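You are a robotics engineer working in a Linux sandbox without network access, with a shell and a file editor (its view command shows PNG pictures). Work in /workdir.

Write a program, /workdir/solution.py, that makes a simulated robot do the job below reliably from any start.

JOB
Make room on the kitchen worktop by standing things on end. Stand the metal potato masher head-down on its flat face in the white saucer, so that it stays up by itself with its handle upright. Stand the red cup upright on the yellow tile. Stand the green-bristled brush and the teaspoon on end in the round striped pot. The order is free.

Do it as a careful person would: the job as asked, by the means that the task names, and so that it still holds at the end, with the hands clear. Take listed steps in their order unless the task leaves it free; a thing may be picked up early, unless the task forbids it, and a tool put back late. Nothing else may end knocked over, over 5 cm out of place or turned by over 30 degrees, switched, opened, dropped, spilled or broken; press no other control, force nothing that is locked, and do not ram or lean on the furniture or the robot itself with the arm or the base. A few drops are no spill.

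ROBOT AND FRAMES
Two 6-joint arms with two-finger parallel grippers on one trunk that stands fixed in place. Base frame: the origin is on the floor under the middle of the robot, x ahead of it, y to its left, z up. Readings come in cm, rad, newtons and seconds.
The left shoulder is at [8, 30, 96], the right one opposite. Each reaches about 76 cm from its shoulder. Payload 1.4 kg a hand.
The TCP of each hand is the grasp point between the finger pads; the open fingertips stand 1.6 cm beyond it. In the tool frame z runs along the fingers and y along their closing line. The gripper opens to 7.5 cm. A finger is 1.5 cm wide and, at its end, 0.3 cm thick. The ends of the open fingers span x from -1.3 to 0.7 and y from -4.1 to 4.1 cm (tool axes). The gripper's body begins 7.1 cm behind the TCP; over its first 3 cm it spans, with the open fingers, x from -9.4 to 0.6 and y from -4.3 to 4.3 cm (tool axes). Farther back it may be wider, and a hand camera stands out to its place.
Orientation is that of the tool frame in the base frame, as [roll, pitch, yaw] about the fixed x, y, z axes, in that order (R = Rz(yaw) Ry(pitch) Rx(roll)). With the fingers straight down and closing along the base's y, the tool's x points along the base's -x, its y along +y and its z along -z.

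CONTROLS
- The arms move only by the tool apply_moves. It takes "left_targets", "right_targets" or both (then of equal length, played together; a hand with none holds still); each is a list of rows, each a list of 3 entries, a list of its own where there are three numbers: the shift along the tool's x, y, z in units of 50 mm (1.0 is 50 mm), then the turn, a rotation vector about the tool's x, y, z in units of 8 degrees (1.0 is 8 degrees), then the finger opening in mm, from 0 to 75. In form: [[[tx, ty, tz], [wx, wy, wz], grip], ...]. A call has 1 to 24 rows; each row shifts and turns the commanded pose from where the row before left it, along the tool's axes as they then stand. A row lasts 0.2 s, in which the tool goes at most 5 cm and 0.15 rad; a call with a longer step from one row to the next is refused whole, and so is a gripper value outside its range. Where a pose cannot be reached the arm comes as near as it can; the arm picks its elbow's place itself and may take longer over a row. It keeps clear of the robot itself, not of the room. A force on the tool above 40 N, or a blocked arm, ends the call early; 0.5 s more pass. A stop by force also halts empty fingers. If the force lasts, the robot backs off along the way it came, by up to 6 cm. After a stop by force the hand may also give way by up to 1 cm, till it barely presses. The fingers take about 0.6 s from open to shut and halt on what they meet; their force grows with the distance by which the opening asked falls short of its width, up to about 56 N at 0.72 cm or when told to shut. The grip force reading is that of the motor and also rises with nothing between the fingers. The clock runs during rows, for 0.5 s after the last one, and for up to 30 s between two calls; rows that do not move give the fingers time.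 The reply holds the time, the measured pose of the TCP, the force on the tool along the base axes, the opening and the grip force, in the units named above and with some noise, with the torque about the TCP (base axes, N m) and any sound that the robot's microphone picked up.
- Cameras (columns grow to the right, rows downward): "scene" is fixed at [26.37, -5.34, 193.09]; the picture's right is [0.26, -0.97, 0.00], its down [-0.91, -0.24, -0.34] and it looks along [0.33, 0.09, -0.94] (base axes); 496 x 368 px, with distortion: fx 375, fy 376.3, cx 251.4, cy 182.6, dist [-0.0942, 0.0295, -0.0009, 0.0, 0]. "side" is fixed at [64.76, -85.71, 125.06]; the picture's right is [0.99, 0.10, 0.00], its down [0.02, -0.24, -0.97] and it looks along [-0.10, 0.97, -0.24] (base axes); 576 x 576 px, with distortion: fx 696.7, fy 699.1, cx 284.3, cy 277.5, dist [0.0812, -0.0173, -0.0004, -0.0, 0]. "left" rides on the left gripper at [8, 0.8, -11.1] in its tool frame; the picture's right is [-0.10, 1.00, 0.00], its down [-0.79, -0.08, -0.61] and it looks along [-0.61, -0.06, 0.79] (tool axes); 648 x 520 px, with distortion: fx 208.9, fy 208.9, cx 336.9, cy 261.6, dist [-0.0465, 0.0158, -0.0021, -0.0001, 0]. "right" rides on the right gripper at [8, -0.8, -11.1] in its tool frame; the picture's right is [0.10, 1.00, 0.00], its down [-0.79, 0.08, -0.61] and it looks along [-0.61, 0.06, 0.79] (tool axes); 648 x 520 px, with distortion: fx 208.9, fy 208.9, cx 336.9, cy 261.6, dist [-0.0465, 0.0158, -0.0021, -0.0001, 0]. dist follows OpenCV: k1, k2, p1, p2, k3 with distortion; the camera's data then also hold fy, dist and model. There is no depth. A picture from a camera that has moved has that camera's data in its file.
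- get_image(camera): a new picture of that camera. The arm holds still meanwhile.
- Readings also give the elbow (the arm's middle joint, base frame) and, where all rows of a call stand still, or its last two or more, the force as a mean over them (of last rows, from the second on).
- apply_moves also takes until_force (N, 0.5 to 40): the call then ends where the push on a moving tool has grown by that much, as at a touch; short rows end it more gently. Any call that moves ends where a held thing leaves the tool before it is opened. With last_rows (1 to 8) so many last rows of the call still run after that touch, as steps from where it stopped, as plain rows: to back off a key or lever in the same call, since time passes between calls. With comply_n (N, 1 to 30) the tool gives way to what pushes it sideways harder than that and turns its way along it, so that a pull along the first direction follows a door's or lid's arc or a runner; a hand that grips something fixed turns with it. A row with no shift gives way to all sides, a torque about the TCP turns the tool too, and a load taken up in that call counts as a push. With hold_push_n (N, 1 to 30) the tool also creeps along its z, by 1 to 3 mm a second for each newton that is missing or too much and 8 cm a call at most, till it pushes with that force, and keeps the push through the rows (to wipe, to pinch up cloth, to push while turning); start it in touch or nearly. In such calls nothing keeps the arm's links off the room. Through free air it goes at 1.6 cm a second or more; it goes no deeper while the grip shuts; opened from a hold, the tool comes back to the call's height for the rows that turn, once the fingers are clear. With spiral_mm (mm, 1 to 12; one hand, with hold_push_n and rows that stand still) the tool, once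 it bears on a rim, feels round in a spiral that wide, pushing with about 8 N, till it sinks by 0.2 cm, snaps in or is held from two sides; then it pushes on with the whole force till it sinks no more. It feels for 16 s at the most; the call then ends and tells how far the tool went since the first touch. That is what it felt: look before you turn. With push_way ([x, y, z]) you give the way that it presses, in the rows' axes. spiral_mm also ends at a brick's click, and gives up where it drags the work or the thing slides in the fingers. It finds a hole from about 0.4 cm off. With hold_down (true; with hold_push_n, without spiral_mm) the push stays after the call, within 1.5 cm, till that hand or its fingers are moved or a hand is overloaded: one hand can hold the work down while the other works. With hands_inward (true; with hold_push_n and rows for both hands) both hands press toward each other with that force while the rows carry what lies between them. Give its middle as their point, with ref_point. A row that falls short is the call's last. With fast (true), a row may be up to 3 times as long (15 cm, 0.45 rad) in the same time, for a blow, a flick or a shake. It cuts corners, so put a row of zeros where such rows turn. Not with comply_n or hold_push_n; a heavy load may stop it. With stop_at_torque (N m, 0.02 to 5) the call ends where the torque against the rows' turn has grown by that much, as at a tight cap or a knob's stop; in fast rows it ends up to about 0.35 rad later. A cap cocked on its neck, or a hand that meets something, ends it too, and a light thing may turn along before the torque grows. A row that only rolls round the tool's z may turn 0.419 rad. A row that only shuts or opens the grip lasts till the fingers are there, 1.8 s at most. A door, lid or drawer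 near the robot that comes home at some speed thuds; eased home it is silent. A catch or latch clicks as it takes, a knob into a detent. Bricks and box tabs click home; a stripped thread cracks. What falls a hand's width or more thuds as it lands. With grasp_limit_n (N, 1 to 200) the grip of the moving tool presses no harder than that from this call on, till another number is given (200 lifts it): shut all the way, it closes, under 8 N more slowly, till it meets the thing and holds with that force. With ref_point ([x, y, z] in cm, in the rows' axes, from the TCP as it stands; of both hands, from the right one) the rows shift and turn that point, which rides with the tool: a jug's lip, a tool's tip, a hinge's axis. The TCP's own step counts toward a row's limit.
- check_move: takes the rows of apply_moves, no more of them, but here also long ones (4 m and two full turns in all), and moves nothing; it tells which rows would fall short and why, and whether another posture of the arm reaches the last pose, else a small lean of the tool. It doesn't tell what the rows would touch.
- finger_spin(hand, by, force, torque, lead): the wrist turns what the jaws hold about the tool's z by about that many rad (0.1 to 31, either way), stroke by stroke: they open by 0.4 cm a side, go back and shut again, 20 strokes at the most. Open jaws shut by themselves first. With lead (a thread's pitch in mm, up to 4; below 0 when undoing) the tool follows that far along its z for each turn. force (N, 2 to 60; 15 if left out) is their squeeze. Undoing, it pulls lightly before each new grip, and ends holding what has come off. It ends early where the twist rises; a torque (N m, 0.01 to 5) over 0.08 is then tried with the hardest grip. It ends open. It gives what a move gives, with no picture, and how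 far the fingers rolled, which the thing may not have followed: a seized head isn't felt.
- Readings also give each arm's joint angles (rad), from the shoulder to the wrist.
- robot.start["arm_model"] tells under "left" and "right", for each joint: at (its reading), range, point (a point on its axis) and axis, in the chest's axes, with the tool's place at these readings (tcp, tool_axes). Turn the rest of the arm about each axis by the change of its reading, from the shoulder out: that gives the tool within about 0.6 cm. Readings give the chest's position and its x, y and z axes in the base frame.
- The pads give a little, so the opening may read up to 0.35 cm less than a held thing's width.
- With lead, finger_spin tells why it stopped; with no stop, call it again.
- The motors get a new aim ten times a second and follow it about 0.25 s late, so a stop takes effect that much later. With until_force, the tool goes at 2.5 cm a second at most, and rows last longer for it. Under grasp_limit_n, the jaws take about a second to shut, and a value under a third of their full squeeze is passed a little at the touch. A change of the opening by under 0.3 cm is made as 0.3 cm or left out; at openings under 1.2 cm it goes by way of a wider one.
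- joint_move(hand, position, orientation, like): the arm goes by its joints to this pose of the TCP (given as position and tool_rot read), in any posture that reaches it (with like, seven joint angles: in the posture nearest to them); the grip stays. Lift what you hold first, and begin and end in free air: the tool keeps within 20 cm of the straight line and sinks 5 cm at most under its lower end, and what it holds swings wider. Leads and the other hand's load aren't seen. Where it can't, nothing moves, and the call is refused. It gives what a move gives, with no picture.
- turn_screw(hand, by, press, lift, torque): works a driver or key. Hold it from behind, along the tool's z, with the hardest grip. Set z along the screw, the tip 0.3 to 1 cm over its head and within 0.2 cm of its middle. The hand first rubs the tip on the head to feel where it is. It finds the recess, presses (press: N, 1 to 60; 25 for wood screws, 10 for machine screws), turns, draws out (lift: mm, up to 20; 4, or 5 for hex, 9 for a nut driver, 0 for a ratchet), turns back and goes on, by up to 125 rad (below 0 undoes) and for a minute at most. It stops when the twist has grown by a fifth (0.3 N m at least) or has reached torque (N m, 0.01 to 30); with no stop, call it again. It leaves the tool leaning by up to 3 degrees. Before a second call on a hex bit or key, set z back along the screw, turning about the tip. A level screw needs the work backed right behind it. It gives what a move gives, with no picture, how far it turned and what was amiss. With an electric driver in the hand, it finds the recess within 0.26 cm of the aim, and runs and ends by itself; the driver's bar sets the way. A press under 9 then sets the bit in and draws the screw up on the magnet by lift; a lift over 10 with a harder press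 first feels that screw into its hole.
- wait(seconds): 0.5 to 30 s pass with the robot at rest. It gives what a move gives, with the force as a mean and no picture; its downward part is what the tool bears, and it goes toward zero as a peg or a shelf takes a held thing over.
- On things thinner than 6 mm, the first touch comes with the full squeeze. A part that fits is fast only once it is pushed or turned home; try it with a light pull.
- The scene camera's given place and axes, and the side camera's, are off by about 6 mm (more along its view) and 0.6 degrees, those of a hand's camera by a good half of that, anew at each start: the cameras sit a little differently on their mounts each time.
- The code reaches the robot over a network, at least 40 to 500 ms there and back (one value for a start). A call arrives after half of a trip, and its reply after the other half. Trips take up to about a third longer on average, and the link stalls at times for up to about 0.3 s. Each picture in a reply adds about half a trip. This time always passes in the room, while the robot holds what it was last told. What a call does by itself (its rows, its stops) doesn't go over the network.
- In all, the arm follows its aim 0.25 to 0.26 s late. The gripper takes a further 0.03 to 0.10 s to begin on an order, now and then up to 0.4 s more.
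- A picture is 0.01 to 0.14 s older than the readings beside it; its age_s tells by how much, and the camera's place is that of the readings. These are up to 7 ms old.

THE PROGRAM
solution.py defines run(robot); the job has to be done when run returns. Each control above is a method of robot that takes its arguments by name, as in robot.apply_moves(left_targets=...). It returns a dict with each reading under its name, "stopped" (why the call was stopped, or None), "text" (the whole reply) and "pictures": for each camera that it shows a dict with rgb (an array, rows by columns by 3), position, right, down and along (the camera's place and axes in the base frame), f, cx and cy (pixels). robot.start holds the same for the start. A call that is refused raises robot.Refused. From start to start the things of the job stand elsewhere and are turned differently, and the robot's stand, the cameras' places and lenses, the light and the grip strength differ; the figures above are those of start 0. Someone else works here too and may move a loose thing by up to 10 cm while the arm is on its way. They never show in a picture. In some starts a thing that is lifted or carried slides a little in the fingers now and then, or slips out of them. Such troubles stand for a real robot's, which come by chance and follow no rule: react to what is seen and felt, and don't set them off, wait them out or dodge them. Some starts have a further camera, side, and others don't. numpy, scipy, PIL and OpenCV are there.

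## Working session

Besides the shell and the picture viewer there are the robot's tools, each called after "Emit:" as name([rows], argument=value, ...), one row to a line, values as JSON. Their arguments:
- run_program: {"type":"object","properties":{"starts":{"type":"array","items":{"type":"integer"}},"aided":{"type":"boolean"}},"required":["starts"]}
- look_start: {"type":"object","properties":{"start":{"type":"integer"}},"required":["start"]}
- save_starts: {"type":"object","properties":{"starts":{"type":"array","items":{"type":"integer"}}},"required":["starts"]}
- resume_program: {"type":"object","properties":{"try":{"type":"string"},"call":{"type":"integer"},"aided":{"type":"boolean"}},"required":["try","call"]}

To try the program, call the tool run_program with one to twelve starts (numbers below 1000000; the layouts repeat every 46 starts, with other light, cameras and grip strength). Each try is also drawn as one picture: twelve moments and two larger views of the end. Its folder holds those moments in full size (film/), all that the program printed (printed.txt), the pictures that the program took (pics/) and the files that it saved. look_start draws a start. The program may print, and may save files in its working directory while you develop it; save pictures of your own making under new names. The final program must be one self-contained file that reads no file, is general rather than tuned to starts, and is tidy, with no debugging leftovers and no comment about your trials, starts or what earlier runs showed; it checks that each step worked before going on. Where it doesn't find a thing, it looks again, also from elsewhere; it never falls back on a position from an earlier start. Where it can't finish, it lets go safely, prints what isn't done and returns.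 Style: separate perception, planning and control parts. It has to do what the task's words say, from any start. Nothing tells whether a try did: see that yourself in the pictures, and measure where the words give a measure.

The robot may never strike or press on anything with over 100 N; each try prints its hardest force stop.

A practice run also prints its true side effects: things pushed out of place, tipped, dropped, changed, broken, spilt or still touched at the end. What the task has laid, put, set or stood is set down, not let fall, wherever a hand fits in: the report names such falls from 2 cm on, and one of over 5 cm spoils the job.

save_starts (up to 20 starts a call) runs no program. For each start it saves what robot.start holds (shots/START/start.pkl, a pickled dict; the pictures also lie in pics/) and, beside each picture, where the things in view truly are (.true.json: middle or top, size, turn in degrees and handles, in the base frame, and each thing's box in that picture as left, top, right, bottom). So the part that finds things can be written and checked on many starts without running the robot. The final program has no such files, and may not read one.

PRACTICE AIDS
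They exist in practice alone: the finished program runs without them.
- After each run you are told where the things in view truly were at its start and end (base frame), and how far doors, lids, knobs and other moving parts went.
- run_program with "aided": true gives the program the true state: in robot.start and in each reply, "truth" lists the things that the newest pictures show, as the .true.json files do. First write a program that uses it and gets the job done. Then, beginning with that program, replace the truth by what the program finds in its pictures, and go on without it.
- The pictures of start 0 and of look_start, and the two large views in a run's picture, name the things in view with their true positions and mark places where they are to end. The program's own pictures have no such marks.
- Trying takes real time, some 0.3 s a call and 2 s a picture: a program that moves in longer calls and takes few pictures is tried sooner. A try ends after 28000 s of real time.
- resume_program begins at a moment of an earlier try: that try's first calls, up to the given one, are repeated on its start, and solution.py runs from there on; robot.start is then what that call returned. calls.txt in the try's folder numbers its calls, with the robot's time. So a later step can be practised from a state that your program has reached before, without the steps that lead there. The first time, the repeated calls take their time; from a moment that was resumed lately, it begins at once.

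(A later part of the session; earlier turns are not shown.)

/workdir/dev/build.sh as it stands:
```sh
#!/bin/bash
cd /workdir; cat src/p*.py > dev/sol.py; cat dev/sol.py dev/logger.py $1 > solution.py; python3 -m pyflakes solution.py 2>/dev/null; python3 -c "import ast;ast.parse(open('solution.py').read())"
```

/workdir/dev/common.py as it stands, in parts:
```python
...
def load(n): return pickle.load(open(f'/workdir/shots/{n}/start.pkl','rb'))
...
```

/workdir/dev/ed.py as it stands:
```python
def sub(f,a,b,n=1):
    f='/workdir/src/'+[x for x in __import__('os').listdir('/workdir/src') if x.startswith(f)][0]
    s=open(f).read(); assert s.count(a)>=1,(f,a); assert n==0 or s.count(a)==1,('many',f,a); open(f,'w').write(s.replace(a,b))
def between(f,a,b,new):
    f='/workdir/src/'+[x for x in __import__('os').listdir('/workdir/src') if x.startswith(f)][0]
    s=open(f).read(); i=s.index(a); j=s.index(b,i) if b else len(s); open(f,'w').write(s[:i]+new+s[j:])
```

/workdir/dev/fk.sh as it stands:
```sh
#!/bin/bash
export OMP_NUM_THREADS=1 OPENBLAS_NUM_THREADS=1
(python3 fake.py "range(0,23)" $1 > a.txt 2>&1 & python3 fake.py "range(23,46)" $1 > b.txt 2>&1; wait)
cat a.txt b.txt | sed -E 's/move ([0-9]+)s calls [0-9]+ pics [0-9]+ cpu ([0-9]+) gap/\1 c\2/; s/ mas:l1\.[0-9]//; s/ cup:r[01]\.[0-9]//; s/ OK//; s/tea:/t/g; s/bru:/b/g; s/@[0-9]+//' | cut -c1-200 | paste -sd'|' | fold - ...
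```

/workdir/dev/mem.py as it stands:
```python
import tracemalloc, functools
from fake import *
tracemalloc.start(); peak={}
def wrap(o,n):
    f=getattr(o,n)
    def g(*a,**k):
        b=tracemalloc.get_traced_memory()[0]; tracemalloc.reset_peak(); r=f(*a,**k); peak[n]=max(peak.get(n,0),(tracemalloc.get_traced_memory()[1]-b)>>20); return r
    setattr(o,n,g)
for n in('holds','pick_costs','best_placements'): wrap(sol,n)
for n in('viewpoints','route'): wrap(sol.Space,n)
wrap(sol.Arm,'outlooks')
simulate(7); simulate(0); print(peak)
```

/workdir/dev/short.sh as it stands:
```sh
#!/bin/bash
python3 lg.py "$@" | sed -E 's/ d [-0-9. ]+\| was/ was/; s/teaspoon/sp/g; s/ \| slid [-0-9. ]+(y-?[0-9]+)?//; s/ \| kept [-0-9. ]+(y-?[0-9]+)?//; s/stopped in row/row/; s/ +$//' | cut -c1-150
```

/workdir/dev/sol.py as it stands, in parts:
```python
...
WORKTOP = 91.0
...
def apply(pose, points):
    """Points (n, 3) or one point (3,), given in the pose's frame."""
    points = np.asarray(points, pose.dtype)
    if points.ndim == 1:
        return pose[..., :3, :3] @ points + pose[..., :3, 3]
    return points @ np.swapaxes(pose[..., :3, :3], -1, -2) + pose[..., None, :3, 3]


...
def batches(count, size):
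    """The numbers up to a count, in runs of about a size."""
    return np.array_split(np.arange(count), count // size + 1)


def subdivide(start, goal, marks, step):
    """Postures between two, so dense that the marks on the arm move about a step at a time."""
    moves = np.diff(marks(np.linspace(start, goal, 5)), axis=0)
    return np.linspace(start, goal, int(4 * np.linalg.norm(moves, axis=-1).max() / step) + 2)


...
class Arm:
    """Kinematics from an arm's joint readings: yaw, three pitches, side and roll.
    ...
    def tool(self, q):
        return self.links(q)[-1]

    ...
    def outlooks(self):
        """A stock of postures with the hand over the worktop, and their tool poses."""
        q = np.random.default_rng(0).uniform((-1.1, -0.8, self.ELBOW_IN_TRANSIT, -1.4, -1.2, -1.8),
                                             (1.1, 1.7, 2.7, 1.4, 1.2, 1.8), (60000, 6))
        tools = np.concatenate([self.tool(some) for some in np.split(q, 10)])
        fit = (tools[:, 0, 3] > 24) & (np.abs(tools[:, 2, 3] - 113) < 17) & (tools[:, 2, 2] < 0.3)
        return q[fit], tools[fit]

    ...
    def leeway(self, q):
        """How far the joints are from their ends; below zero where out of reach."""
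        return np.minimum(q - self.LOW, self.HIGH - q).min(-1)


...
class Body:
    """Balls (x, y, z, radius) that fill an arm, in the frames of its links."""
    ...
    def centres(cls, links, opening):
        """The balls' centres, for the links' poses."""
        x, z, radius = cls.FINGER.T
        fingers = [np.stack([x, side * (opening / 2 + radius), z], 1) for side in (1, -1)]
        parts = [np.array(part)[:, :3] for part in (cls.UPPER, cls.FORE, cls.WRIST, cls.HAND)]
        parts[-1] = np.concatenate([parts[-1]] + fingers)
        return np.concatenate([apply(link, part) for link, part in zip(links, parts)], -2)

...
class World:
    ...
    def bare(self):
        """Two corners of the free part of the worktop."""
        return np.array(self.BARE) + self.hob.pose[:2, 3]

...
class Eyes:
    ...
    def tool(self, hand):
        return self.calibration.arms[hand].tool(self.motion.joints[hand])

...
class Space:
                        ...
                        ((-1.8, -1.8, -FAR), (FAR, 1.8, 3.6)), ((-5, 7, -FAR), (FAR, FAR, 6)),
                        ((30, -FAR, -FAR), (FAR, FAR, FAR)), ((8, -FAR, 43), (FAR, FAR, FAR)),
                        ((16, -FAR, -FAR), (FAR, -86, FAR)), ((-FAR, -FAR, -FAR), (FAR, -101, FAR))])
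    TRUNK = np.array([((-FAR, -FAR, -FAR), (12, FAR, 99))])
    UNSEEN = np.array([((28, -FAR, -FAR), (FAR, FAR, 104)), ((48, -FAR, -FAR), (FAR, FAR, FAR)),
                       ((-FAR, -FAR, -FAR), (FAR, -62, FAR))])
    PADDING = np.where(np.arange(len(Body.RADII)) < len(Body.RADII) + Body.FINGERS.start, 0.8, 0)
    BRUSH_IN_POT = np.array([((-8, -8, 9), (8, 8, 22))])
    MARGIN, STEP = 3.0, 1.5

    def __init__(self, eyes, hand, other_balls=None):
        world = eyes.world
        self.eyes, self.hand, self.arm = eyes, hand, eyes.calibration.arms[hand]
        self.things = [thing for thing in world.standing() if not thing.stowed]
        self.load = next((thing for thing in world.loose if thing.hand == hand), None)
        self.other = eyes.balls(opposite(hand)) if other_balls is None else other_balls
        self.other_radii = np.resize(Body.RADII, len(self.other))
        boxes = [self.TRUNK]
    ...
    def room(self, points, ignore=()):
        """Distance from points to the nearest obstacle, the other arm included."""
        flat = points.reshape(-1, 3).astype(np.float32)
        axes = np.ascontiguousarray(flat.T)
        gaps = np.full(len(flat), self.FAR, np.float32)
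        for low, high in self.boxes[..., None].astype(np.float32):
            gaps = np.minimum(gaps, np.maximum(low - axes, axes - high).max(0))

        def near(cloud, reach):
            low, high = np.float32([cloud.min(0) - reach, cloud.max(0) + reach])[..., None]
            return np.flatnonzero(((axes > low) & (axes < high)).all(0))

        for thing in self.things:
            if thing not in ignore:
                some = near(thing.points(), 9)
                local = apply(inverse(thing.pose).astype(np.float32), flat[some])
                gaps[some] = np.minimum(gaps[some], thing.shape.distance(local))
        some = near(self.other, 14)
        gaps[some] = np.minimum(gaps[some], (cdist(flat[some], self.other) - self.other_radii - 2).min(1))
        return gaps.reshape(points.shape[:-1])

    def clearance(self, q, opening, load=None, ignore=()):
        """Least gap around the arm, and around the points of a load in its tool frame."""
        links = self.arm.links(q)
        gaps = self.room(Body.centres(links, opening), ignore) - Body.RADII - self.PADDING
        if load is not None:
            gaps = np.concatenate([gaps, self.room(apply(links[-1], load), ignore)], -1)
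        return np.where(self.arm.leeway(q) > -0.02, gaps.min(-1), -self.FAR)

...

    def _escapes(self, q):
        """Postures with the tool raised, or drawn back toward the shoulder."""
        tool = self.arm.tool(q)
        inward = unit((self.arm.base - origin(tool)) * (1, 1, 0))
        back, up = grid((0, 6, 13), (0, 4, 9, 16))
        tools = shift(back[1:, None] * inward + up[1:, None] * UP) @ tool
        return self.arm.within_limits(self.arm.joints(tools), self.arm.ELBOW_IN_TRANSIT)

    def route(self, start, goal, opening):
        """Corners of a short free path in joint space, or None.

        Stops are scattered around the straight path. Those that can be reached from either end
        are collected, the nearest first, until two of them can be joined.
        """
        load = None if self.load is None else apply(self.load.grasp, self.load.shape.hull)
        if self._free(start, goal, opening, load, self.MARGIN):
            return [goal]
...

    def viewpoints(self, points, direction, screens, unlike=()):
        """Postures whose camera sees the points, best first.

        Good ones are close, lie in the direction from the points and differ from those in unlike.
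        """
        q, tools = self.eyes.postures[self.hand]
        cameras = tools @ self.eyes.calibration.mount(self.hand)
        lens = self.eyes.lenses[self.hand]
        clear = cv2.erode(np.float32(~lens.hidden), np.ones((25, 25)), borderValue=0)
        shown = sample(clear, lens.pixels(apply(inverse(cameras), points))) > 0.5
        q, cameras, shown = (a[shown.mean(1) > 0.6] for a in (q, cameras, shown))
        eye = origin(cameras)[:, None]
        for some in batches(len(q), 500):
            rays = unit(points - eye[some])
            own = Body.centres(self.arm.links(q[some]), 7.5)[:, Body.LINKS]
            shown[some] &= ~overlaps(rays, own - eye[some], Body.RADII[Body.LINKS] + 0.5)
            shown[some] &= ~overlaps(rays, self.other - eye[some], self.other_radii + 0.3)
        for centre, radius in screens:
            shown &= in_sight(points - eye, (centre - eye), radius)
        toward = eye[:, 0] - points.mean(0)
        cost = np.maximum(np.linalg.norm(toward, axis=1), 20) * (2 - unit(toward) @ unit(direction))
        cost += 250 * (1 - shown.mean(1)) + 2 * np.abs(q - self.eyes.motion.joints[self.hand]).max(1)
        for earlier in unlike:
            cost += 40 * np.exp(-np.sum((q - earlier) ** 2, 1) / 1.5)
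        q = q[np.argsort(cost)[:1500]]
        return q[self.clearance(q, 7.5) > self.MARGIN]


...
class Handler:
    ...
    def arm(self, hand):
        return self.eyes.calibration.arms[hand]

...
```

```bash
cd /workdir/dev; export OMP_NUM_THREADS=1 OPENBLAS_NUM_THREADS=1; cat > e.py <<'E'
from ed import *
between('p7','    def clearance(self','    def _escapes','''    def clearance(self, q, opening, ignore=()):
        """Least gap around the arm."""
        gaps = self.room(Body.centres(self.arm.links(q), opening), ignore) - Body.RADII - self.PADDING
        return np.where(self.arm.leeway(q) > -0.02, gaps.min(-1), -self.FAR)

    def _margins(self, q, opening):
        """For each posture, the least gap around arm and load, and the load's shelter.

        That is its distance from where a slip would lose it: over the edge, or high up.
        """
        gaps, shelter = self.clearance(q, opening), np.full(len(q), self.FAR)
        if self.load:
            points = apply(self.arm.tool(q) @ self.load.grasp, self.load.shape.hull)
            gaps = np.minimum(gaps, self.room(points).min(1))
            shelter = np.minimum(points[..., 0].mean(1) - self.eyes.world.bare()[0, 0],
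                                 WORKTOP + self.HIGH_UP - points[..., 2].min(1))
        return np.c_[gaps, shelter]

    def _free(self, start, goal, opening, least):
        """Whether a straight path in joint space keeps margins, which may narrow toward its ends."""
        path = subdivide(start, goal, lambda q: Body.centres(self.arm.links(q), opening), self.STEP)
        margins = self._margins(path, opening)
        growth = np.outer(np.arange(len(path)), (0.05, 0)) - (0.3, 1.0)
        wanted = np.minimum(margins[0] + growth, margins[-1] + growth[::-1])
        return np.all(margins >= np.minimum(wanted, least))

''')
between('p7','    def route(self','    def viewpoints','''    def _stops(self, start, goal, opening):
        """Free postures scattered around the straight path, the nearest first."""
        shares, scales = self.random.uniform((0, 0.05), (1, 0.8), (1500, 2)).T[..., None]
        stops = start + shares * (goal - start) + scales * self.random.normal(size=(1500, 6))
        stops = stops[(self.arm.leeway(stops) > 0.05) & (stops[:, 2] > self.arm.ELBOW_IN_TRANSIT)]
        stops = stops[self._margins(stops, opening)[:, 0] > self.MARGIN]
        weights = np.array([2, 2, 1.5, 1, 1, 0.5])
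        stops = stops[np.argsort(cdist(stops * weights, np.array([start, goal]) * weights).sum(1))]
        escapes = np.stack([self._escapes(start), self._escapes(goal)], 1).reshape(-1, 6)
        escapes = escapes[self._margins(escapes, opening)[:, 0] > self.MARGIN / 2]
        return np.concatenate([stops[:6], escapes, stops[6:40], stops[40::6]])

    def route(self, start, goal, opening):
        """Corners of a short free path in joint space, or None.

        Stops that can be reached from either end are collected until two of them can be joined.
        """
        if self._free(start, goal, opening, self.MARGINS[0]):
            return [goal]
        stops = self._stops(start, goal, opening)
        shelter = self._margins(np.array([start, goal, *stops]), opening)[:, 1]
        for least in self.MARGINS:
            trees = [[start]], [[goal]]
            for stop in stops[shelter[2:] >= min(*shelter[:2], least[1])]:
                links = [next((branch for branch in tree[:6]
                               if self._free(branch[-1], stop, opening, least)), None)
                         for tree in trees]
                if links[0] and links[1]:
                    return links[0][1:] + [stop] + links[1][::-1]
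                for tree, link in zip(trees, links):
                    if link:
                        tree.insert(1, link + [stop])
        return None

''')
sub('p7','''    MARGIN, STEP = 3.0, 1.5
''','''    MARGIN, STEP, HIGH_UP = 3.0, 1.5, 30.0
    # The gap and the shelter that a route is to keep, from the best down to what will do.
    MARGINS = ((MARGIN, 8), (MARGIN, 5), (MARGIN, -FAR), (MARGIN / 2.5, -FAR))
''')
E
python3 e.py; bash build.sh; grep -n "clearance(" ../src/*.py | cut -c1-140; CARRY=1 bash fk.sh | sed -E 's/ m\^[0-9]+e2[0-9]t[0-9]+//g; s/t[0-9]+([ |])/\1/g; s/ c\^[4-8]e[0-9]+//g; s/ [tb][lr][0-9.]+//g'
```

```text
../src/p7_plan.py:62:    def clearance(self, q, opening, ignore=()):
../src/p7_plan.py:72:        gaps, shelter = self.clearance(q, opening), np.full(len(q), self.FAR)
../src/p7_plan.py:155:        return q[self.clearance(q, 7.5) > self.MARGIN]
../src/p7_plan.py:271:        cost[some] += crowding(space.clearance(raised, opening, ignore=[thing]), 0.3)
../src/p7_plan.py:272:        cost[some] += crowding(space.clearance(q[some, 0], opening, ignore=[thing]), -0.6) / 10
../src/p7_plan.py:273:        cost[some] += crowding(space.clearance(q[some, 2], 7.5, ignore=[thing]), 1.0) / 2
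../src/p7_plan.py:375:        gaps = space.clearance(q, opening, ignore=[thing]).min(1)
../src/p8_control.py:285:            if tilt.any() and space.clearance(q, self.motion.width[hand]).min() < 0:
0 313 c6 -0.9r> t^23e5 b^16e9|1 279 c6 -0.0l cup:l9.3 c^17e13 t^16e10 b^17e8|2 344 c6 0.9l>> t^17e10 b^18e9|3 271 c4 0.3l t^20e10 b^19e9|4 312 c5 0.5l> t^20e7 b^18e8|5 280 c3 -0.0l t^19e7 b^16e7|6 337 c5 0.8l> t^18e8 b^18e9|7 279 c4 -0.4l t^20e8 b^17e8|8 274 c3 0.9l t^18e4 b^19e8|9 285 c3 0.1l t^21e6 b^18e8|10 289 c3 0.1l t^18e6 b^19e8|11 335 c5 -0.0l> t^20e5 b^19e8|12 274 c3 0.2l t^18e3 b^19e9|13 280 c3 0.7l t^20e9 b^18e8|14 286 c4 0.3l c^13e27 t^19e7 b^21e7|15 268 c4 -0.3l c^13e27 t^18e6 b^21e9|16 272 c3 0.1l t^18e10 b^18e9|17 288 c3 0.7l t^24e3 b^16e8|18 280 c3 0.3l t^19e4 b^17e7|19 276 c3 0.5l t^18e8 b^17e7|20 282 c3 -0.2l t^18e4 b^20e8|21 330 c5 -0.5l> t^18e5 b^18e8|22 322 c5 0.4l> t^16e5 b^18e8|MB 546|23 291 c5 0.5l t^23e5 b^19e9|24 277 c3 0.3l t^19e4 b^19e8|25 279 c4 -0.2l t^18e3 b^20e8|26 285 c4 0.2l t^18e3 b^20e8|27 279 c3 -0.0l t^20e8 b^20e9|28 320 c5 0.0r> t^20e10 b^19e9|29 327 c5 0.8l> t^21e4 b^18e7|30 284 c4 0.2l t^19e9 b^19e8|31 282 c4 0.2l t^18e3 b^16e10|32 277 c4 0.0l t^20e11 b^18e9|33 350 c5 0.7l> t^17e10 b^19e9|34 301 c4 -0.1l t^22e3 b^18e7|35 288 c4 -0.2l t^23e3 b^20e8|36 285 c3 -0.2r t^20e5 b^18e8|37 271 c4 -0.3l t^18e3 b^21e8|38 261 c4 0.3l t^24e4 b^16e10|39 284 c3 0.0l t^23e4 b^19e9|40 287 c3 -0.1l t^18e3 b^19e8|41 323 c5 0.1r> t^18e4 b^17e8|42 284 c4 0.1l t^21e8 b^19e9|43 271 c5 0.6l c^13e6 t^20e7 b^19e9|44 323 c7 0.4r cup:r7.3> t^18e7 b^19e7|45 293 c3 0.2l t^18e9 b^16e9|MB 559
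```

```bash
cd /workdir/dev; export OMP_NUM_THREADS=1 OPENBLAS_NUM_THREADS=1; python3 mem.py; python3 -c "
from fake import *
import resource; print(resource.getrusage(0).ru_maxrss//1024)
print(len(Arm('left').outlooks()[0]))"; sed -n 128,156p ../src/p7*.py
```

```text
7 OK move 279s calls 115 pics 60 cpu 7 gap -0.4l@215 mas:l1.5 cup:r0.4 tea:l9.0 bru:l4.6
0 OK move 313s calls 132 pics 70 cpu 10 gap -0.9r@6 mas:l1.6 cup:r1.0 tea:r9.7> tea:r4.2 bru:l6.5
{'outlooks': 17, 'viewpoints': 168, 'route': 5, 'holds': 51, 'pick_costs': 44, 'best_placements': 46}
132
12769
        return None

    def viewpoints(self, points, direction, screens, unlike=()):
        """Postures whose camera sees the points, best first.

        Good ones are close, lie in the direction from the points and differ from those in unlike.
        """
        q, tools = self.eyes.postures[self.hand]
        cameras = tools @ self.eyes.calibration.mount(self.hand)
        lens = self.eyes.lenses[self.hand]
        clear = cv2.erode(np.float32(~lens.hidden), np.ones((25, 25)), borderValue=0)
        shown = sample(clear, lens.pixels(apply(inverse(cameras), points))) > 0.5
        q, cameras, shown = (a[shown.mean(1) > 0.6] for a in (q, cameras, shown))
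        eye = origin(cameras)[:, None]
        for some in batches(len(q), 500):
            rays = unit(points - eye[some])
            own = Body.centres(self.arm.links(q[some]), 7.5)[:, Body.LINKS]
            shown[some] &= ~overlaps(rays, own - eye[some], Body.RADII[Body.LINKS] + 0.5)
            shown[some] &= ~overlaps(rays, self.other - eye[some], self.other_radii + 0.3)
        for centre, radius in screens:
            shown &= in_sight(points - eye, (centre - eye), radius)
        toward = eye[:, 0] - points.mean(0)
        cost = np.maximum(np.linalg.norm(toward, axis=1), 20) * (2 - unit(toward) @ unit(direction))
        cost += 250 * (1 - shown.mean(1)) + 2 * np.abs(q - self.eyes.motion.joints[self.hand]).max(1)
        for earlier in unlike:
            cost += 40 * np.exp(-np.sum((q - earlier) ** 2, 1) / 1.5)
        q = q[np.argsort(cost)[:1500]]
        return q[self.clearance(q, 7.5) > self.MARGIN]
```

```bash
cd /workdir/dev; export OMP_NUM_THREADS=1 OPENBLAS_NUM_THREADS=1; cat > e.py <<'E'
from ed import *
sub('p7','''        some = near(self.other, 14)
        gaps[some] = np.minimum(gaps[some], (cdist(flat[some], self.other) - self.other_radii - 2).min(1))
''','''        close = near(self.other, 14)
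        for some in (close[run] for run in batches(len(close), 4000)):
            to_balls = cdist(flat[some], self.other) - self.other_radii
            gaps[some] = np.minimum(gaps[some], to_balls.min(1) - 2)
''')
E
python3 e.py; bash build.sh; python3 fake.py "(0,7,3)"
```

```text
0 OK move 313s calls 132 pics 70 cpu 6 gap -0.9r@6 mas:l1.6 cup:r1.0 tea:r9.7> tea:r4.2 bru:l6.5
7 OK move 279s calls 115 pics 60 cpu 4 gap -0.4l@215 mas:l1.5 cup:r0.4 tea:l9.0 bru:l4.6
3 OK move 271s calls 113 pics 60 cpu 4 gap 0.3l@214 mas:l1.5 cup:r0.9 tea:l5.7 bru:l3.4
MB 212
```

Emit:
run_program(starts=[184,185,191,195,206,228], aided=true)

```text
start 184: the program ran to its end; ended at 364 s after 206 calls; force stops 0; side effects: none; picture: runs/013_start184/film.png
truly, at the start (base frame, cm): potato masher middle [62.0, -7.8, 104.5], turned 0.0 degrees; dishwasher tablet saucer middle [75.0, 13.0, 91.8], turned -90.0 degrees; coffee cup middle [43.4, -25.0, 94.0], turned 106.0 degrees; tile trivet middle [71.6, -21.7, 91.6], turned 136.0 degrees; pastry brush middle [48.6, 17.7, 91.6], turned 10.0 degrees; striped pot middle [47.8, -11.6, 96.9], turned -90.0 degrees; teaspoon middle [50.7, 5.2, 91.7], turned 171.0 degrees; oven temperature dial middle [34.5, 37.1, 80.6], turned to 0.0 degrees (shut 0.0, open 260.0); dishwasher start button middle [38.0, -30.1, 77.1], slid to -0.0 (shut 0.0, open 0.2); hob front left knob middle [50.3, 29.6, 93.0], turned to 0.0 degrees (shut 0.0, open 160.0); dishwasher power button middle [38.0, 3.9, 77.1], slid to -0.0 (shut 0.0, open 0.2); dishwasher program dial middle [37.1, -2.1, 77.7], turned to 0.0 degrees (shut 0.0, open 240.0); hob back left knob middle [62.3, 29.6, 93.0], turned to 0.0 degrees (shut 0.0,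 open 160.0); hob back right knob middle [74.3, 29.6, 93.0], turned to 0.0 degrees (shut 0.0, open 160.0); oven door middle [37.4, 54.1, 52.0], turned to -0.0 degrees (shut 0.0, open 88.0)
truly, at the end (base frame, cm): potato masher middle [75.3, 12.6, 105.0], turned -12.0 degrees; dishwasher tablet saucer middle [75.0, 13.0, 91.8], turned -90.0 degrees; coffee cup middle [72.2, -19.9, 95.2], turned 58.0 degrees; tile trivet middle [71.6, -21.7, 91.6], turned 136.0 degrees; pastry brush middle [49.1, -12.4, 100.8], turned -28.0 degrees; striped pot middle [47.8, -11.6, 96.9], turned -90.0 degrees; teaspoon middle [49.5, -10.3, 98.3], turned -179.0 degrees; hob front left knob middle [50.3, 29.6, 93.0], turned to 0.0 degrees (shut 0.0, open 160.0); oven temperature dial middle [34.5, 37.1, 80.6], turned to 0.0 degrees (shut 0.0, open 260.0); hob back left knob middle [62.3, 29.6, 93.0], turned to 0.0 degrees (shut 0.0, open 160.0)
truly, parts that move: oven temperature dial turns from 0 (shut) to 260 (open) degrees: 0 at the start, 0 to 0 on the way, 0 at the end; dishwasher start button slides from 0 (shut) to 2 (open) mm: -0 at the start, -0 to -0 on the way, -0 at the end; hob front left knob turns from 0 (shut) to 160 (open) degrees: 0 at the start, 0 to 0 on the way, 0 at the end; dishwasher power button slides from 0 (shut) to 2 (open) mm: -0 at the start, -0 to -0 on the way, -0 at the end; dishwasher program dial turns from 0 (shut) to 240 (open) degrees: 0 at the start, 0 to 0 on the way, 0 at the end; hob back left knob turns from 0 (shut) to 160 (open) degrees: 0 at the start, 0 to 0 on the way, 0 at the end; hob back right knob turns from 0 (shut) to 160 (open) degrees: 0 at the start, 0 to 0 on the way, 0 at the end; oven door turns from 0 (shut) to 88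 (open) degrees: -0 at the start, -0 to -0 on the way, -0 at the end
All four things stand in their places.
cpu 25 MB 296 wall 595

start 185: the program ran to its end; ended at 367 s after 223 calls; force stops 0; side effects: none; picture: runs/013_start185/film.png
truly, at the start (base frame, cm): potato masher middle [62.0, 7.2, 104.5], turned 0.0 degrees; dishwasher tablet saucer middle [75.0, 28.0, 91.8], turned -90.0 degrees; coffee cup middle [53.2, -15.6, 94.0], turned -173.0 degrees; tile trivet middle [74.1, 6.0, 91.6], turned 87.0 degrees; pastry brush middle [51.0, 22.0, 91.6], turned -90.0 degrees; striped pot middle [47.8, 3.4, 96.9], turned -90.0 degrees; teaspoon middle [44.6, 22.0, 91.7], turned 82.0 degrees; dishwasher power button middle [38.0, 18.9, 77.1], slid to -0.0 (shut 0.0, open 0.2); dishwasher start button middle [38.0, -15.1, 77.1], slid to -0.0 (shut 0.0, open 0.2); dishwasher program dial middle [37.1, 12.9, 77.7], turned to 0.0 degrees (shut 0.0, open 240.0); oven temperature dial middle [34.5, 52.1, 80.6], turned to 0.0 degrees (shut 0.0, open 260.0); hob front left knob middle [50.3, 44.6, 93.0], turned to 0.0 degrees (shut 0.0, open 160.0); hob back left knob middle [62.3, 44.6, 93.0], turned to 0.0 degrees (shut 0.0, open 160.0)
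truly, at the end (base frame, cm): potato masher middle [75.3, 27.7, 105.0], turned -3.0 degrees; dishwasher tablet saucer middle [75.0, 28.0, 91.8], turned -90.0 degrees; coffee cup middle [71.4, 5.0, 95.2], turned -166.0 degrees; tile trivet middle [74.1, 6.0, 91.6], turned 87.0 degrees; pastry brush middle [47.2, 2.5, 101.7], turned -5.0 degrees; striped pot middle [47.8, 3.4, 96.9], turned -90.0 degrees; teaspoon middle [49.5, 4.1, 98.3], turned -156.0 degrees; hob front left knob middle [50.3, 44.6, 93.0], turned to 0.0 degrees (shut 0.0, open 160.0); kettle lid middle [17.2, -75.2, 112.5], turned to -0.0 degrees (shut 0.0, open 82.0); kettle middle [18.7, -72.8, 102.4], turned 60.0 degrees; kettle switch middle [28.2, -75.6, 94.8], turned to 0.0 degrees (shut 0.0, open 14.0); kettle base middle [17.1, -75.6, 92.1], turned 60.0 degrees; hob back left knob middle [62.3, 44.6, 93.0], turned to 0.0 degrees (shut 0.0, open 160.0)
truly, parts that move: dishwasher power button slides from 0 (shut) to 2 (open) mm: -0 at the start, -0 to -0 on the way, -0 at the end; dishwasher start button slides from 0 (shut) to 2 (open) mm: -0 at the start, -0 to -0 on the way, -0 at the end; dishwasher program dial turns from 0 (shut) to 240 (open) degrees: 0 at the start, 0 to 0 on the way, 0 at the end; oven temperature dial turns from 0 (shut) to 260 (open) degrees: 0 at the start, 0 to 0 on the way, 0 at the end; hob front left knob turns from 0 (shut) to 160 (open) degrees: 0 at the start, 0 to 0 on the way, 0 at the end; hob back left knob turns from 0 (shut) to 160 (open) degrees: 0 at the start, 0 to 0 on the way, 0 at the end; kettle lid turns from 0 (shut) to 82 (open) degrees: -0 at the start, -0 to -0 on the way, -0 at the end; kettle switch turns from 0 (shut) to 14 (open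) degrees: 0 at the start, 0 to 0 on the way, 0 at the end
All four things stand in their places.
cpu 26 MB 292 wall 606

start 191: the program ran to its end; ended at 421 s after 236 calls; force stops 0; side effects: none; picture: runs/013_start191/film.png
truly, at the start (base frame, cm): potato masher middle [62.0, -2.8, 104.5], turned 0.0 degrees; dishwasher tablet saucer middle [75.0, 18.0, 91.8], turned -90.0 degrees; coffee cup middle [49.1, -20.7, 94.0], turned -116.0 degrees; tile trivet middle [66.5, -15.3, 91.6], turned 43.0 degrees; pastry brush middle [59.4, 12.4, 91.6], turned -70.0 degrees; striped pot middle [47.8, -6.6, 96.9], turned -90.0 degrees; teaspoon middle [45.6, 6.6, 91.7], turned -146.0 degrees; dishwasher start button middle [38.0, -25.1, 77.1], slid to -0.0 (shut 0.0, open 0.2); oven temperature dial middle [34.5, 42.1, 80.6], turned to 0.0 degrees (shut 0.0, open 260.0); hob front left knob middle [50.3, 34.6, 93.0], turned to 0.0 degrees (shut 0.0, open 160.0); dishwasher power button middle [38.0, 8.9, 77.1], slid to -0.0 (shut 0.0, open 0.2); dishwasher program dial middle [37.1, 2.9, 77.7], turned to 0.0 degrees (shut 0.0, open 240.0); hob back left knob middle [62.3, 34.6, 93.0], turned to 0.0 degrees (shut 0.0, open 160.0); hob back right knob middle [74.3, 34.6, 93.0], turned to 0.0 degrees (shut 0.0, open 160.0)
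truly, at the end (base frame, cm): potato masher middle [74.9, 17.6, 105.0], turned -4.0 degrees; dishwasher tablet saucer middle [75.0, 18.0, 91.8], turned -90.0 degrees; coffee cup middle [66.1, -16.6, 95.2], turned -139.0 degrees; tile trivet middle [66.5, -15.3, 91.6], turned 43.0 degrees; pastry brush middle [45.4, -6.4, 101.6], turned -18.0 degrees; striped pot middle [47.8, -6.6, 96.9], turned -90.0 degrees; teaspoon middle [49.5, -7.3, 98.3], turned 157.0 degrees; hob front left knob middle [50.3, 34.6, 93.0], turned to 0.0 degrees (shut 0.0, open 160.0); oven temperature dial middle [34.5, 42.1, 80.6], turned to 0.0 degrees (shut 0.0, open 260.0); kettle lid middle [17.2, -85.2, 112.5], turned to -0.0 degrees (shut 0.0, open 82.0); kettle middle [18.7, -82.8, 102.4], turned 60.0 degrees; hob back left knob middle [62.3, 34.6, 93.0], turned to 0.0 degrees (shut 0.0, open 160.0); kettle switch middle [28.2, -85.6, 94.8], turned to 0.0 degrees (shut 0.0, open 14.0)
truly, parts that move: dishwasher start button slides from 0 (shut) to 2 (open) mm: -0 at the start, -0 to -0 on the way, -0 at the end; oven temperature dial turns from 0 (shut) to 260 (open) degrees: 0 at the start, 0 to 0 on the way, 0 at the end; hob front left knob turns from 0 (shut) to 160 (open) degrees: 0 at the start, 0 to 0 on the way, 0 at the end; dishwasher power button slides from 0 (shut) to 2 (open) mm: -0 at the start, -0 to -0 on the way, -0 at the end; dishwasher program dial turns from 0 (shut) to 240 (open) degrees: 0 at the start, 0 to 0 on the way, 0 at the end; hob back left knob turns from 0 (shut) to 160 (open) degrees: 0 at the start, 0 to 0 on the way, 0 at the end; hob back right knob turns from 0 (shut) to 160 (open) degrees: 0 at the start, 0 to 0 on the way, 0 at the end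; oven mode dial turns from 0 (shut) to 270 (open) degrees: 0 at the start, 0 to 0 on the way, 0 at the end
Setback: the teaspoon is not where it was.
All four things stand in their places.
cpu 28 MB 301 wall 705

start 195: the program ran to its end; ended at 362 s after 187 calls; force stops 0; side effects: none; picture: runs/013_start195/film.png
truly, at the start (base frame, cm): potato masher middle [62.0, 2.2, 104.5], turned 0.0 degrees; dishwasher tablet saucer middle [75.0, 23.0, 91.8], turned -90.0 degrees; coffee cup middle [53.7, -22.5, 94.0], turned -149.0 degrees; tile trivet middle [67.3, -11.9, 91.6], turned 103.0 degrees; pastry brush middle [48.4, 24.1, 91.6], turned 5.0 degrees; striped pot middle [47.8, -1.6, 96.9], turned -90.0 degrees; teaspoon middle [45.1, 13.3, 91.7], turned 140.0 degrees; dishwasher start button middle [38.0, -20.1, 77.1], slid to -0.0 (shut 0.0, open 0.2); oven temperature dial middle [34.5, 47.1, 80.6], turned to 0.0 degrees (shut 0.0, open 260.0); dishwasher power button middle [38.0, 13.9, 77.1], slid to -0.0 (shut 0.0, open 0.2); hob front left knob middle [50.3, 39.6, 93.0], turned to 0.0 degrees (shut 0.0, open 160.0); dishwasher program dial middle [37.1, 7.9, 77.7], turned to 0.0 degrees (shut 0.0, open 240.0); hob back left knob middle [62.3, 39.6, 93.0], turned to 0.0 degrees (shut 0.0, open 160.0)
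truly, at the end (base frame, cm): potato masher middle [74.7, 22.5, 105.0], turned -4.0 degrees; dishwasher tablet saucer middle [75.0, 23.0, 91.8], turned -90.0 degrees; coffee cup middle [66.4, -13.3, 95.2], turned -138.0 degrees; tile trivet middle [67.3, -11.9, 91.6], turned 103.0 degrees; pastry brush middle [49.1, -2.5, 100.8], turned -41.0 degrees; striped pot middle [47.8, -1.6, 96.9], turned -90.0 degrees; teaspoon middle [45.2, 12.8, 91.7], turned 159.0 degrees; hob front left knob middle [50.3, 39.6, 93.0], turned to 0.0 degrees (shut 0.0, open 160.0); oven temperature dial middle [34.5, 47.1, 80.6], turned to 0.0 degrees (shut 0.0, open 260.0); kettle lid middle [17.2, -80.2, 112.5], turned to -0.0 degrees (shut 0.0, open 82.0); kettle middle [18.7, -77.8, 102.4], turned 60.0 degrees; kettle switch middle [28.2, -80.6, 94.8], turned to 0.0 degrees (shut 0.0, open 14.0); hob back left knob middle [62.3, 39.6, 93.0], turned to 0.0 degrees (shut 0.0, open 160.0); kettle base middle [17.1, -80.6, 92.1], turned 60.0 degrees
truly, parts that move: dishwasher start button slides from 0 (shut) to 2 (open) mm: -0 at the start, -0 to -0 on the way, -0 at the end; oven temperature dial turns from 0 (shut) to 260 (open) degrees: 0 at the start, 0 to 0 on the way, 0 at the end; dishwasher power button slides from 0 (shut) to 2 (open) mm: -0 at the start, -0 to -0 on the way, -0 at the end; hob front left knob turns from 0 (shut) to 160 (open) degrees: 0 at the start, 0 to 0 on the way, 0 at the end; dishwasher program dial turns from 0 (shut) to 240 (open) degrees: 0 at the start, 0 to 0 on the way, 0 at the end; hob back left knob turns from 0 (shut) to 160 (open) degrees: 0 at the start, 0 to 0 on the way, 0 at the end; kettle lid turns from 0 (shut) to 82 (open) degrees: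 -0 at the start, -0 to -0 on the way, -0 at the end; kettle switch turns from 0 (shut) to 14 (open) degrees: 0 at the start, 0 to 0 on the way, 0 at the end
Setback: no way to take the teaspoon.
Setback: no way to take the teaspoon.
Setback: the fingers did not close on the teaspoon.
Setback: the teaspoon is not where it was.
Setback: no way to take the teaspoon.
Setback: no way to take the teaspoon.
Not done: teaspoon
cpu 28 MB 280 wall 525

start 206: the program ran to its end; ended at 343 s after 197 calls; force stops 0; side effects: none; picture: runs/013_start206/film.png
truly, at the start (base frame, cm): potato masher middle [62.0, 2.2, 104.5], turned 0.0 degrees; dishwasher tablet saucer middle [75.0, 23.0, 91.8], turned -90.0 degrees; coffee cup middle [45.4, -23.6, 94.0], turned -91.0 degrees; tile trivet middle [69.5, -12.2, 91.6], turned -79.0 degrees; pastry brush middle [62.1, 17.0, 91.6], turned -107.0 degrees; striped pot middle [47.8, -1.6, 96.9], turned -90.0 degrees; teaspoon middle [39.0, 14.1, 91.7], turned 88.0 degrees; oven temperature dial middle [34.5, 47.1, 80.6], turned to 0.0 degrees (shut 0.0, open 260.0); dishwasher power button middle [38.0, 13.9, 77.1], slid to -0.0 (shut 0.0, open 0.2); hob front left knob middle [50.3, 39.6, 93.0], turned to 0.0 degrees (shut 0.0, open 160.0); dishwasher program dial middle [37.1, 7.9, 77.7], turned to 0.0 degrees (shut 0.0, open 240.0); hob back left knob middle [62.3, 39.6, 93.0], turned to 0.0 degrees (shut 0.0, open 160.0); hob back right knob middle [74.3, 39.6, 93.0], turned to 0.0 degrees (shut 0.0, open 160.0)
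truly, at the end (base frame, cm): potato masher middle [75.0, 22.6, 105.0], turned -4.0 degrees; dishwasher tablet saucer middle [75.0, 23.0, 91.8], turned -90.0 degrees; coffee cup middle [71.2, -12.9, 95.2], turned -38.0 degrees; tile trivet middle [69.5, -12.2, 91.6], turned -79.0 degrees; pastry brush middle [49.0, -3.0, 101.9], turned -81.0 degrees; striped pot middle [47.8, -1.5, 96.9], turned -90.0 degrees; teaspoon middle [47.3, -3.3, 98.2], turned 21.0 degrees; hob front left knob middle [50.3, 39.6, 93.0], turned to 0.0 degrees (shut 0.0, open 160.0); oven temperature dial middle [34.5, 47.1, 80.6], turned to 0.0 degrees (shut 0.0, open 260.0); kettle lid middle [17.2, -80.2, 112.5], turned to -0.0 degrees (shut 0.0, open 82.0); kettle middle [18.7, -77.8, 102.4], turned 60.0 degrees; hob back left knob middle [62.3, 39.6, 93.0], turned to 0.0 degrees (shut 0.0, open 160.0); kettle switch middle [28.2, -80.6, 94.8], turned to 0.0 degrees (shut 0.0, open 14.0); kettle base middle [17.1, -80.6, 92.1], turned 60.0 degrees
truly, parts that move: oven temperature dial turns from 0 (shut) to 260 (open) degrees: 0 at the start, 0 to 0 on the way, 0 at the end; dishwasher power button slides from 0 (shut) to 2 (open) mm: -0 at the start, -0 to -0 on the way, -0 at the end; hob front left knob turns from 0 (shut) to 160 (open) degrees: 0 at the start, 0 to 0 on the way, 0 at the end; dishwasher program dial turns from 0 (shut) to 240 (open) degrees: 0 at the start, 0 to 0 on the way, 0 at the end; hob back left knob turns from 0 (shut) to 160 (open) degrees: 0 at the start, 0 to 0 on the way, 0 at the end; hob back right knob turns from 0 (shut) to 160 (open) degrees: 0 at the start, 0 to 0 on the way, 0 at the end; kettle lid turns from 0 (shut) to 82 (open) degrees: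 -0 at the start, -0 to -0 on the way, -0 at the end; kettle switch turns from 0 (shut) to 14 (open) degrees: 0 at the start, 0 to 0 on the way, 0 at the end
Setback: the brush is not where it was.
Setback: the brush or its place has shifted.
Setback: the left arm was stopped: stopped in row 4 (left hand): the held thing left the tool; the commanded pose is now the measured one.
All four things stand in their places.
cpu 24 MB 270 wall 551

start 228: the program ran to its end; ended at 356 s after 186 calls; force stops 0; side effects: none; picture: runs/013_start228/film.png
truly, at the start (base frame, cm): potato masher middle [62.0, -7.8, 104.5], turned 0.0 degrees; dishwasher tablet saucer middle [75.0, 13.0, 91.8], turned -90.0 degrees; coffee cup middle [50.7, -32.7, 94.0], turned -116.0 degrees; tile trivet middle [73.9, -7.6, 91.6], turned 93.0 degrees; pastry brush middle [58.8, 5.8, 91.6], turned -51.0 degrees; striped pot middle [47.8, -11.6, 96.9], turned -90.0 degrees; teaspoon middle [42.6, 17.0, 91.7], turned -56.0 degrees; oven temperature dial middle [34.5, 37.1, 80.6], turned to 0.0 degrees (shut 0.0, open 260.0); dishwasher start button middle [38.0, -30.1, 77.1], slid to -0.0 (shut 0.0, open 0.2); hob front left knob middle [50.3, 29.6, 93.0], turned to 0.0 degrees (shut 0.0, open 160.0); dishwasher power button middle [38.0, 3.9, 77.1], slid to -0.0 (shut 0.0, open 0.2); dishwasher program dial middle [37.1, -2.1, 77.7], turned to 0.0 degrees (shut 0.0, open 240.0); hob back left knob middle [62.3, 29.6, 93.0], turned to 0.0 degrees (shut 0.0, open 160.0); hob back right knob middle [74.3, 29.6, 93.0], turned to 0.0 degrees (shut 0.0, open 160.0); oven door middle [37.4, 54.1, 52.0], turned to -0.0 degrees (shut 0.0, open 88.0)
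truly, at the end (base frame, cm): potato masher middle [74.9, 12.4, 105.0], turned -5.0 degrees; dishwasher tablet saucer middle [75.0, 13.0, 91.8], turned -90.0 degrees; coffee cup middle [71.9, -9.7, 95.2], turned -142.0 degrees; tile trivet middle [73.9, -7.6, 91.6], turned 93.0 degrees; pastry brush middle [45.9, -10.1, 101.7], turned -51.0 degrees; striped pot middle [47.8, -11.6, 96.9], turned -90.0 degrees; teaspoon middle [49.1, -12.7, 98.3], turned 135.0 degrees; hob front left knob middle [50.3, 29.6, 93.0], turned to 0.0 degrees (shut 0.0, open 160.0); oven temperature dial middle [34.5, 37.1, 80.6], turned to 0.0 degrees (shut 0.0, open 260.0); hob back left knob middle [62.3, 29.6, 93.0], turned to 0.0 degrees (shut 0.0, open 160.0); kettle lid middle [17.2, -90.2, 112.5], turned to -0.0 degrees (shut 0.0, open 82.0); kettle middle [18.7, -87.8, 102.4], turned 60.0 degrees
truly, parts that move: oven temperature dial turns from 0 (shut) to 260 (open) degrees: 0 at the start, 0 to 0 on the way, 0 at the end; dishwasher start button slides from 0 (shut) to 2 (open) mm: -0 at the start, -0 to -0 on the way, -0 at the end; hob front left knob turns from 0 (shut) to 160 (open) degrees: 0 at the start, 0 to 0 on the way, 0 at the end; dishwasher power button slides from 0 (shut) to 2 (open) mm: -0 at the start, -0 to -0 on the way, -0 at the end; dishwasher program dial turns from 0 (shut) to 240 (open) degrees: 0 at the start, 0 to 0 on the way, 0 at the end; hob back left knob turns from 0 (shut) to 160 (open) degrees: 0 at the start, 0 to 0 on the way, 0 at the end; hob back right knob turns from 0 (shut) to 160 (open) degrees: 0 at the start, 0 to 0 on the way, 0 at the end; oven door turns from 0 (shut) to 88 (open) degrees: -0 at the start, -0 to -0 on the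 way, -0 at the end
All four things stand in their places.
cpu 22 MB 286 wall 561
```

```bash
cd /workdir/dev; export OMP_NUM_THREADS=1 OPENBLAS_NUM_THREADS=1; bash short.sh 013_start195 gcsf 160 400 | grep -v -E "follow (pot|sau|til|mas|cup)" | head -60; echo; bash short.sh 013_start206 gc 200 400; echo;  bash short.sh 013_start191 gc 160 330
```

```text
169 GRIPPED cup w6.28 err 0.2 -0.4 -0.0 y-1
175 pic30 right ee cup->65.5 -13.8 98.6 y-139
180 RELEASE cup at 68.0 -12.0 92.2
185 pic32 right ee cup->66.4 -13.3 95.2 y-138
185 search tile err -0.4 0.0 0.0 y88 q 1.24 0.34
185 SETBACK ('no way to take the sp',)
191 SETBACK ('no way to take the sp',)
191 PLAN sp right cost 19.4 layby tcp -2.0 0.4 1.7 z -0.30 -0.32 -0.90
204 follow sp err 0.0 -0.1 0.0 y1 q 1.35 0.27
204 mosaic ['0.1 -0.0 0.0 y-176', '2.1 -9.8 0.0 y52', '-7.4 4.5 0.0 y-164'] 0.44 0.33 0.32
204 search sp err 0.4 -0.4 0.0 y175 q 1.35 0.14
204 follow sp err 0.2 -0.2 0.0 y-0 q 0.00 0.00
209 follow sp err 0.3 -0.3 0.0 y-0 q 0.50 0.31
209 mosaic ['-0.7 -2.3 0.0 y-146', '0.6 -5.8 0.0 y-104', '0.6 -0.0 0.0 y178'] 0.40 0.38 0.33
209 search sp err -1.3 -3.5 0.0 y-145 q 0.35 0.06
209 follow sp err 0.2 -0.2 0.0 y-0 q 0.00 0.00
216 GRIPPED sp w0.0 err 0.4 -0.8 0.8 y30
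221 SETBACK ('the fingers did not close on the sp',)
231 pic40 scene aspoon->45.2 12.8 91.7 y159
239 mosaic ['-0.5 0.2 0.0 y-3', '-5.8 6.7 0.0 y123', '-7.3 5.5 0.0 y153'] 0.59 0.42 0.42
239 search sp err 0.2 -0.3 0.0 y-0 q 2.00 0.20
247 PLAN sp left cost 10.7 layby tcp 0.3 -0.0 1.3 z -0.71 0.00 -0.71
251 follow sp err 0.3 -0.2 0.0 y0 q 1.52 0.16
251 mosaic ['-0.8 0.5 0.0 y-3', '-7.3 5.0 0.0 y159', '-6.0 7.2 0.0 y123'] 0.50 0.40 0.34
251 search sp err 0.3 -0.2 0.0 y0 q 1.52 0.16
251 follow sp err 0.3 -0.2 0.0 y0 q 0.00 0.00
254 follow sp err 0.5 -0.1 0.0 y1 q 1.00 0.06
259 SETBACK ('the sp is not where it was',)
265 mosaic ['-0.8 0.2 0.0 y-3', '-8.0 5.2 0.0 y159', '-3.5 -1.8 0.0 y-45'] 0.43 0.38 0.34
265 search sp err -1.2 0.7 0.0 y-3 q 2.00 0.09
269 mosaic ['-0.8 0.2 0.0 y-3', '-8.0 5.2 0.0 y159', '-3.5 -1.8 0.0 y-45'] 0.43 0.38 0.34
269 search sp err -1.2 0.6 0.0 y-3 q 2.00 0.10
274 mosaic ['-0.8 0.5 0.0 y-3', '-7.8 5.7 0.0 y153', '-6.0 7.0 0.0 y123'] 0.47 0.41 0.37
274 search sp err -0.3 0.1 0.0 y-1 q 3.00 0.09
278 mosaic ['-0.8 0.5 0.0 y-3', '-7.8 5.7 0.0 y153', '-3.8 -1.8 0.0 y-51'] 0.47 0.41 0.36
278 search sp err -0.4 0.2 0.0 y-1 q 3.00 0.09
283 mosaic ['-0.8 0.5 0.0 y-3', '-7.8 5.7 0.0 y153', '-3.8 -1.8 0.0 y-51'] 0.47 0.41 0.35
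283 search sp err -0.4 0.4 0.0 y-2 q 3.00 0.09
288 mosaic ['-1.0 0.5 0.0 y-3', '-7.8 5.7 0.0 y153', '-3.8 -1.8 0.0 y-51'] 0.47 0.41 0.35
288 search sp err 0.0 -0.1 0.0 y-1 q 3.00 0.11
288 SETBACK ('no way to take the sp',)
288 SETBACK ('no way to take the sp',)
288 PLAN brush left cost 6.2 berth tcp 2.0 0.0 1.7 z 0.19 -0.01 -0.98
296 follow brush err 0.6 0.0 0.0 y-0 q 1.00 0.42
296 follow brush err 0.4 -0.1 0.0 y0 q 0.00 0.00
301 follow brush err 0.3 0.1 0.0 y0 q 0.85 0.41
301 follow brush err 0.3 -0.1 0.0 y0 q 0.00 0.00
308 GRIPPED brush w2.32 err 0.5 -0.8 0.1 y20
327 pic57 right  brush->44.2 0.9 115.5 y-69
330 pic58 right  brush->47.2 -1.4 115.5 y-65
330 grasp brush err 0.5 0.0 0.1 y5 q 1.44 0.25 was 0.4 -0.1 0.1 y28 sc 5.5 22.3 tilt 9/83
340 pic61 right  brush->47.4 -1.6 110.3 y-36
340 grasp brush err 0.3 0.2 0.2 y25 q 1.21 0.24 was 0.5 0.1 0.1 y0 sc 15.6 19.7 tilt 3/85
346 SINK (np.float64(0.10886035839121178),)
346 RELEASE brush at 48.3 -1.9 102.7
351 pic63 left  brush->49.1 -2.5 100.8 y-41
351 search brush err -13.6 0.5 -9.2 y129 q 0.40 0.29

204 GRIPPED sp w0.24 err 1.0 -0.1 0.1 y-11
222 pic38 right aspoon->45.2 0.5 112.8 y154
225 pic39 right aspoon->48.7 -1.4 112.6 y153
225 grasp sp err 0.2 0.3 0.0 y-14 q 1.35 0.28 was 0.5 -0.5 -0.0 y1 sc -2.9 16.0 tilt 11/91
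230 pic42 right aspoon->49.4 -2.4 107.3 y177
230 grasp sp err 0.1 0.2 -0.2 y-47 q 1.12 0.27 was -0.0 0.1 -0.0 y-27 sc 9.0 13.1 tilt 7/93
238 SINK (np.float64(0.11934911047744379),)
238 RELEASE sp at 49.1 -2.8 99.5
242 pic44 left aspoon->47.7 -3.5 98.3 y38
242 PLAN brush left cost 8.4 layby tcp -6.4 -0.4 1.3 z -0.61 0.35 -0.71
254 pic47 left  brush->62.8 22.1 91.6 y-108
254 SETBACK ('the brush is not where it was',)
272 PLAN brush left cost 6.7 berth tcp 2.8 -0.4 1.7 z -0.43 0.28 -0.86
289 GRIPPED brush w2.42 err 1.1 -0.5 0.2 y-19
307 pic54 right  brush->45.1 2.4 117.1 y14
309 pic55 right  brush->46.3 -0.7 114.4 y10
309 grasp brush err 0.2 -0.0 0.1 y-0 q 1.46 0.25 was 0.8 0.2 0.5 y-73 sc 4.8 24.9 tilt 14/90
312 SETBACK ('the brush or its place has shifted',)
319 pic58 right  brush->46.2 3.0 117.2 y-176
322 pic59 right  brush->47.2 -0.4 115.0 y-98
322 grasp brush err 0.2 -0.5 -0.2 y27 q 1.48 0.34 was 0.3 -0.0 0.2 y60 sc 13.8 25.5 tilt 2/89
327 pic62 right  brush->47.3 0.1 110.2 y128
327 grasp brush err 0.3 -0.3 0.3 y154 q 1.21 0.33 was 0.2 -0.5 -0.2 y-10 sc 14.6 21.7 tilt 4/91
330 SETBACK ('the left arm was stopped: row 4 (left hand): the held thing left the tool; the commanded pose is now the measured one',)
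330 RELEASE brush at 47.7 -1.0 110.4
334 pic64 left  brush->49.0 -3.0 101.9 y-81 aspoon->47.3 -3.3 98.2 y21

165 GRIPPED cup w6.26 err 0.3 0.2 0.2 y1
171 pic30 right ee cup->64.9 -17.0 98.3 y-139
175 RELEASE cup at 67.7 -15.3 92.3
179 pic32 right ee cup->66.1 -16.6 95.2 y-139
179 PLAN sp left cost 10.0 layby tcp -3.4 -0.1 1.4 z -0.49 0.09 -0.87
188 pic35 left aspoon->51.3 5.3 91.7 y-152
188 SETBACK ('the sp is not where it was',)
211 PLAN sp right cost 14.2 layby tcp -1.7 -0.3 1.4 z -0.64 0.31 -0.71
228 GRIPPED sp w0.17 err 0.1 1.2 0.2 y-30
242 pic44 left aspoon->41.3 6.7 97.7 y-92
245 pic45 left aspoon->42.2 9.6 95.4 y-92
245 grasp sp err 0.2 -0.2 0.0 y-7 q 1.23 0.19 was -0.4 0.4 -0.3 y-10 sc -2.1 8.3 tilt 85/92
252 RELEASE sp at 41.6 10.0 92.6
256 pic48 right aspoon->43.1 10.2 91.7 y-89
269 PLAN sp left cost 2.6 berth tcp -6.1 0.0 1.5 z 0.42 -0.00 -0.91
284 GRIPPED sp w0.8 err 0.2 -0.4 0.6 y1
306 pic56 right aspoon->45.5 -4.5 112.0 y120
308 pic57 right aspoon->47.8 -6.4 110.7 y141
308 grasp sp err 0.2 0.2 0.5 y-3 q 1.68 0.20 was 0.5 0.0 1.4 y45 sc 1.8 12.1 tilt 2/88
316 pic60 right aspoon->48.6 -6.7 106.2 y-30
316 grasp sp err 0.3 0.2 0.5 y82 q 1.15 0.22 was 0.1 0.2 0.5 y77 sc 8.0 10.1 tilt 2/90
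323 SINK (np.float64(0.11720734124178023),)
323 RELEASE sp at 49.2 -6.9 98.8
327 pic62 left aspoon->49.5 -7.3 98.3 y161
327 PLAN brush left cost 6.3 berth tcp -4.6 0.0 1.6 z 0.50 -0.03 -0.86
```

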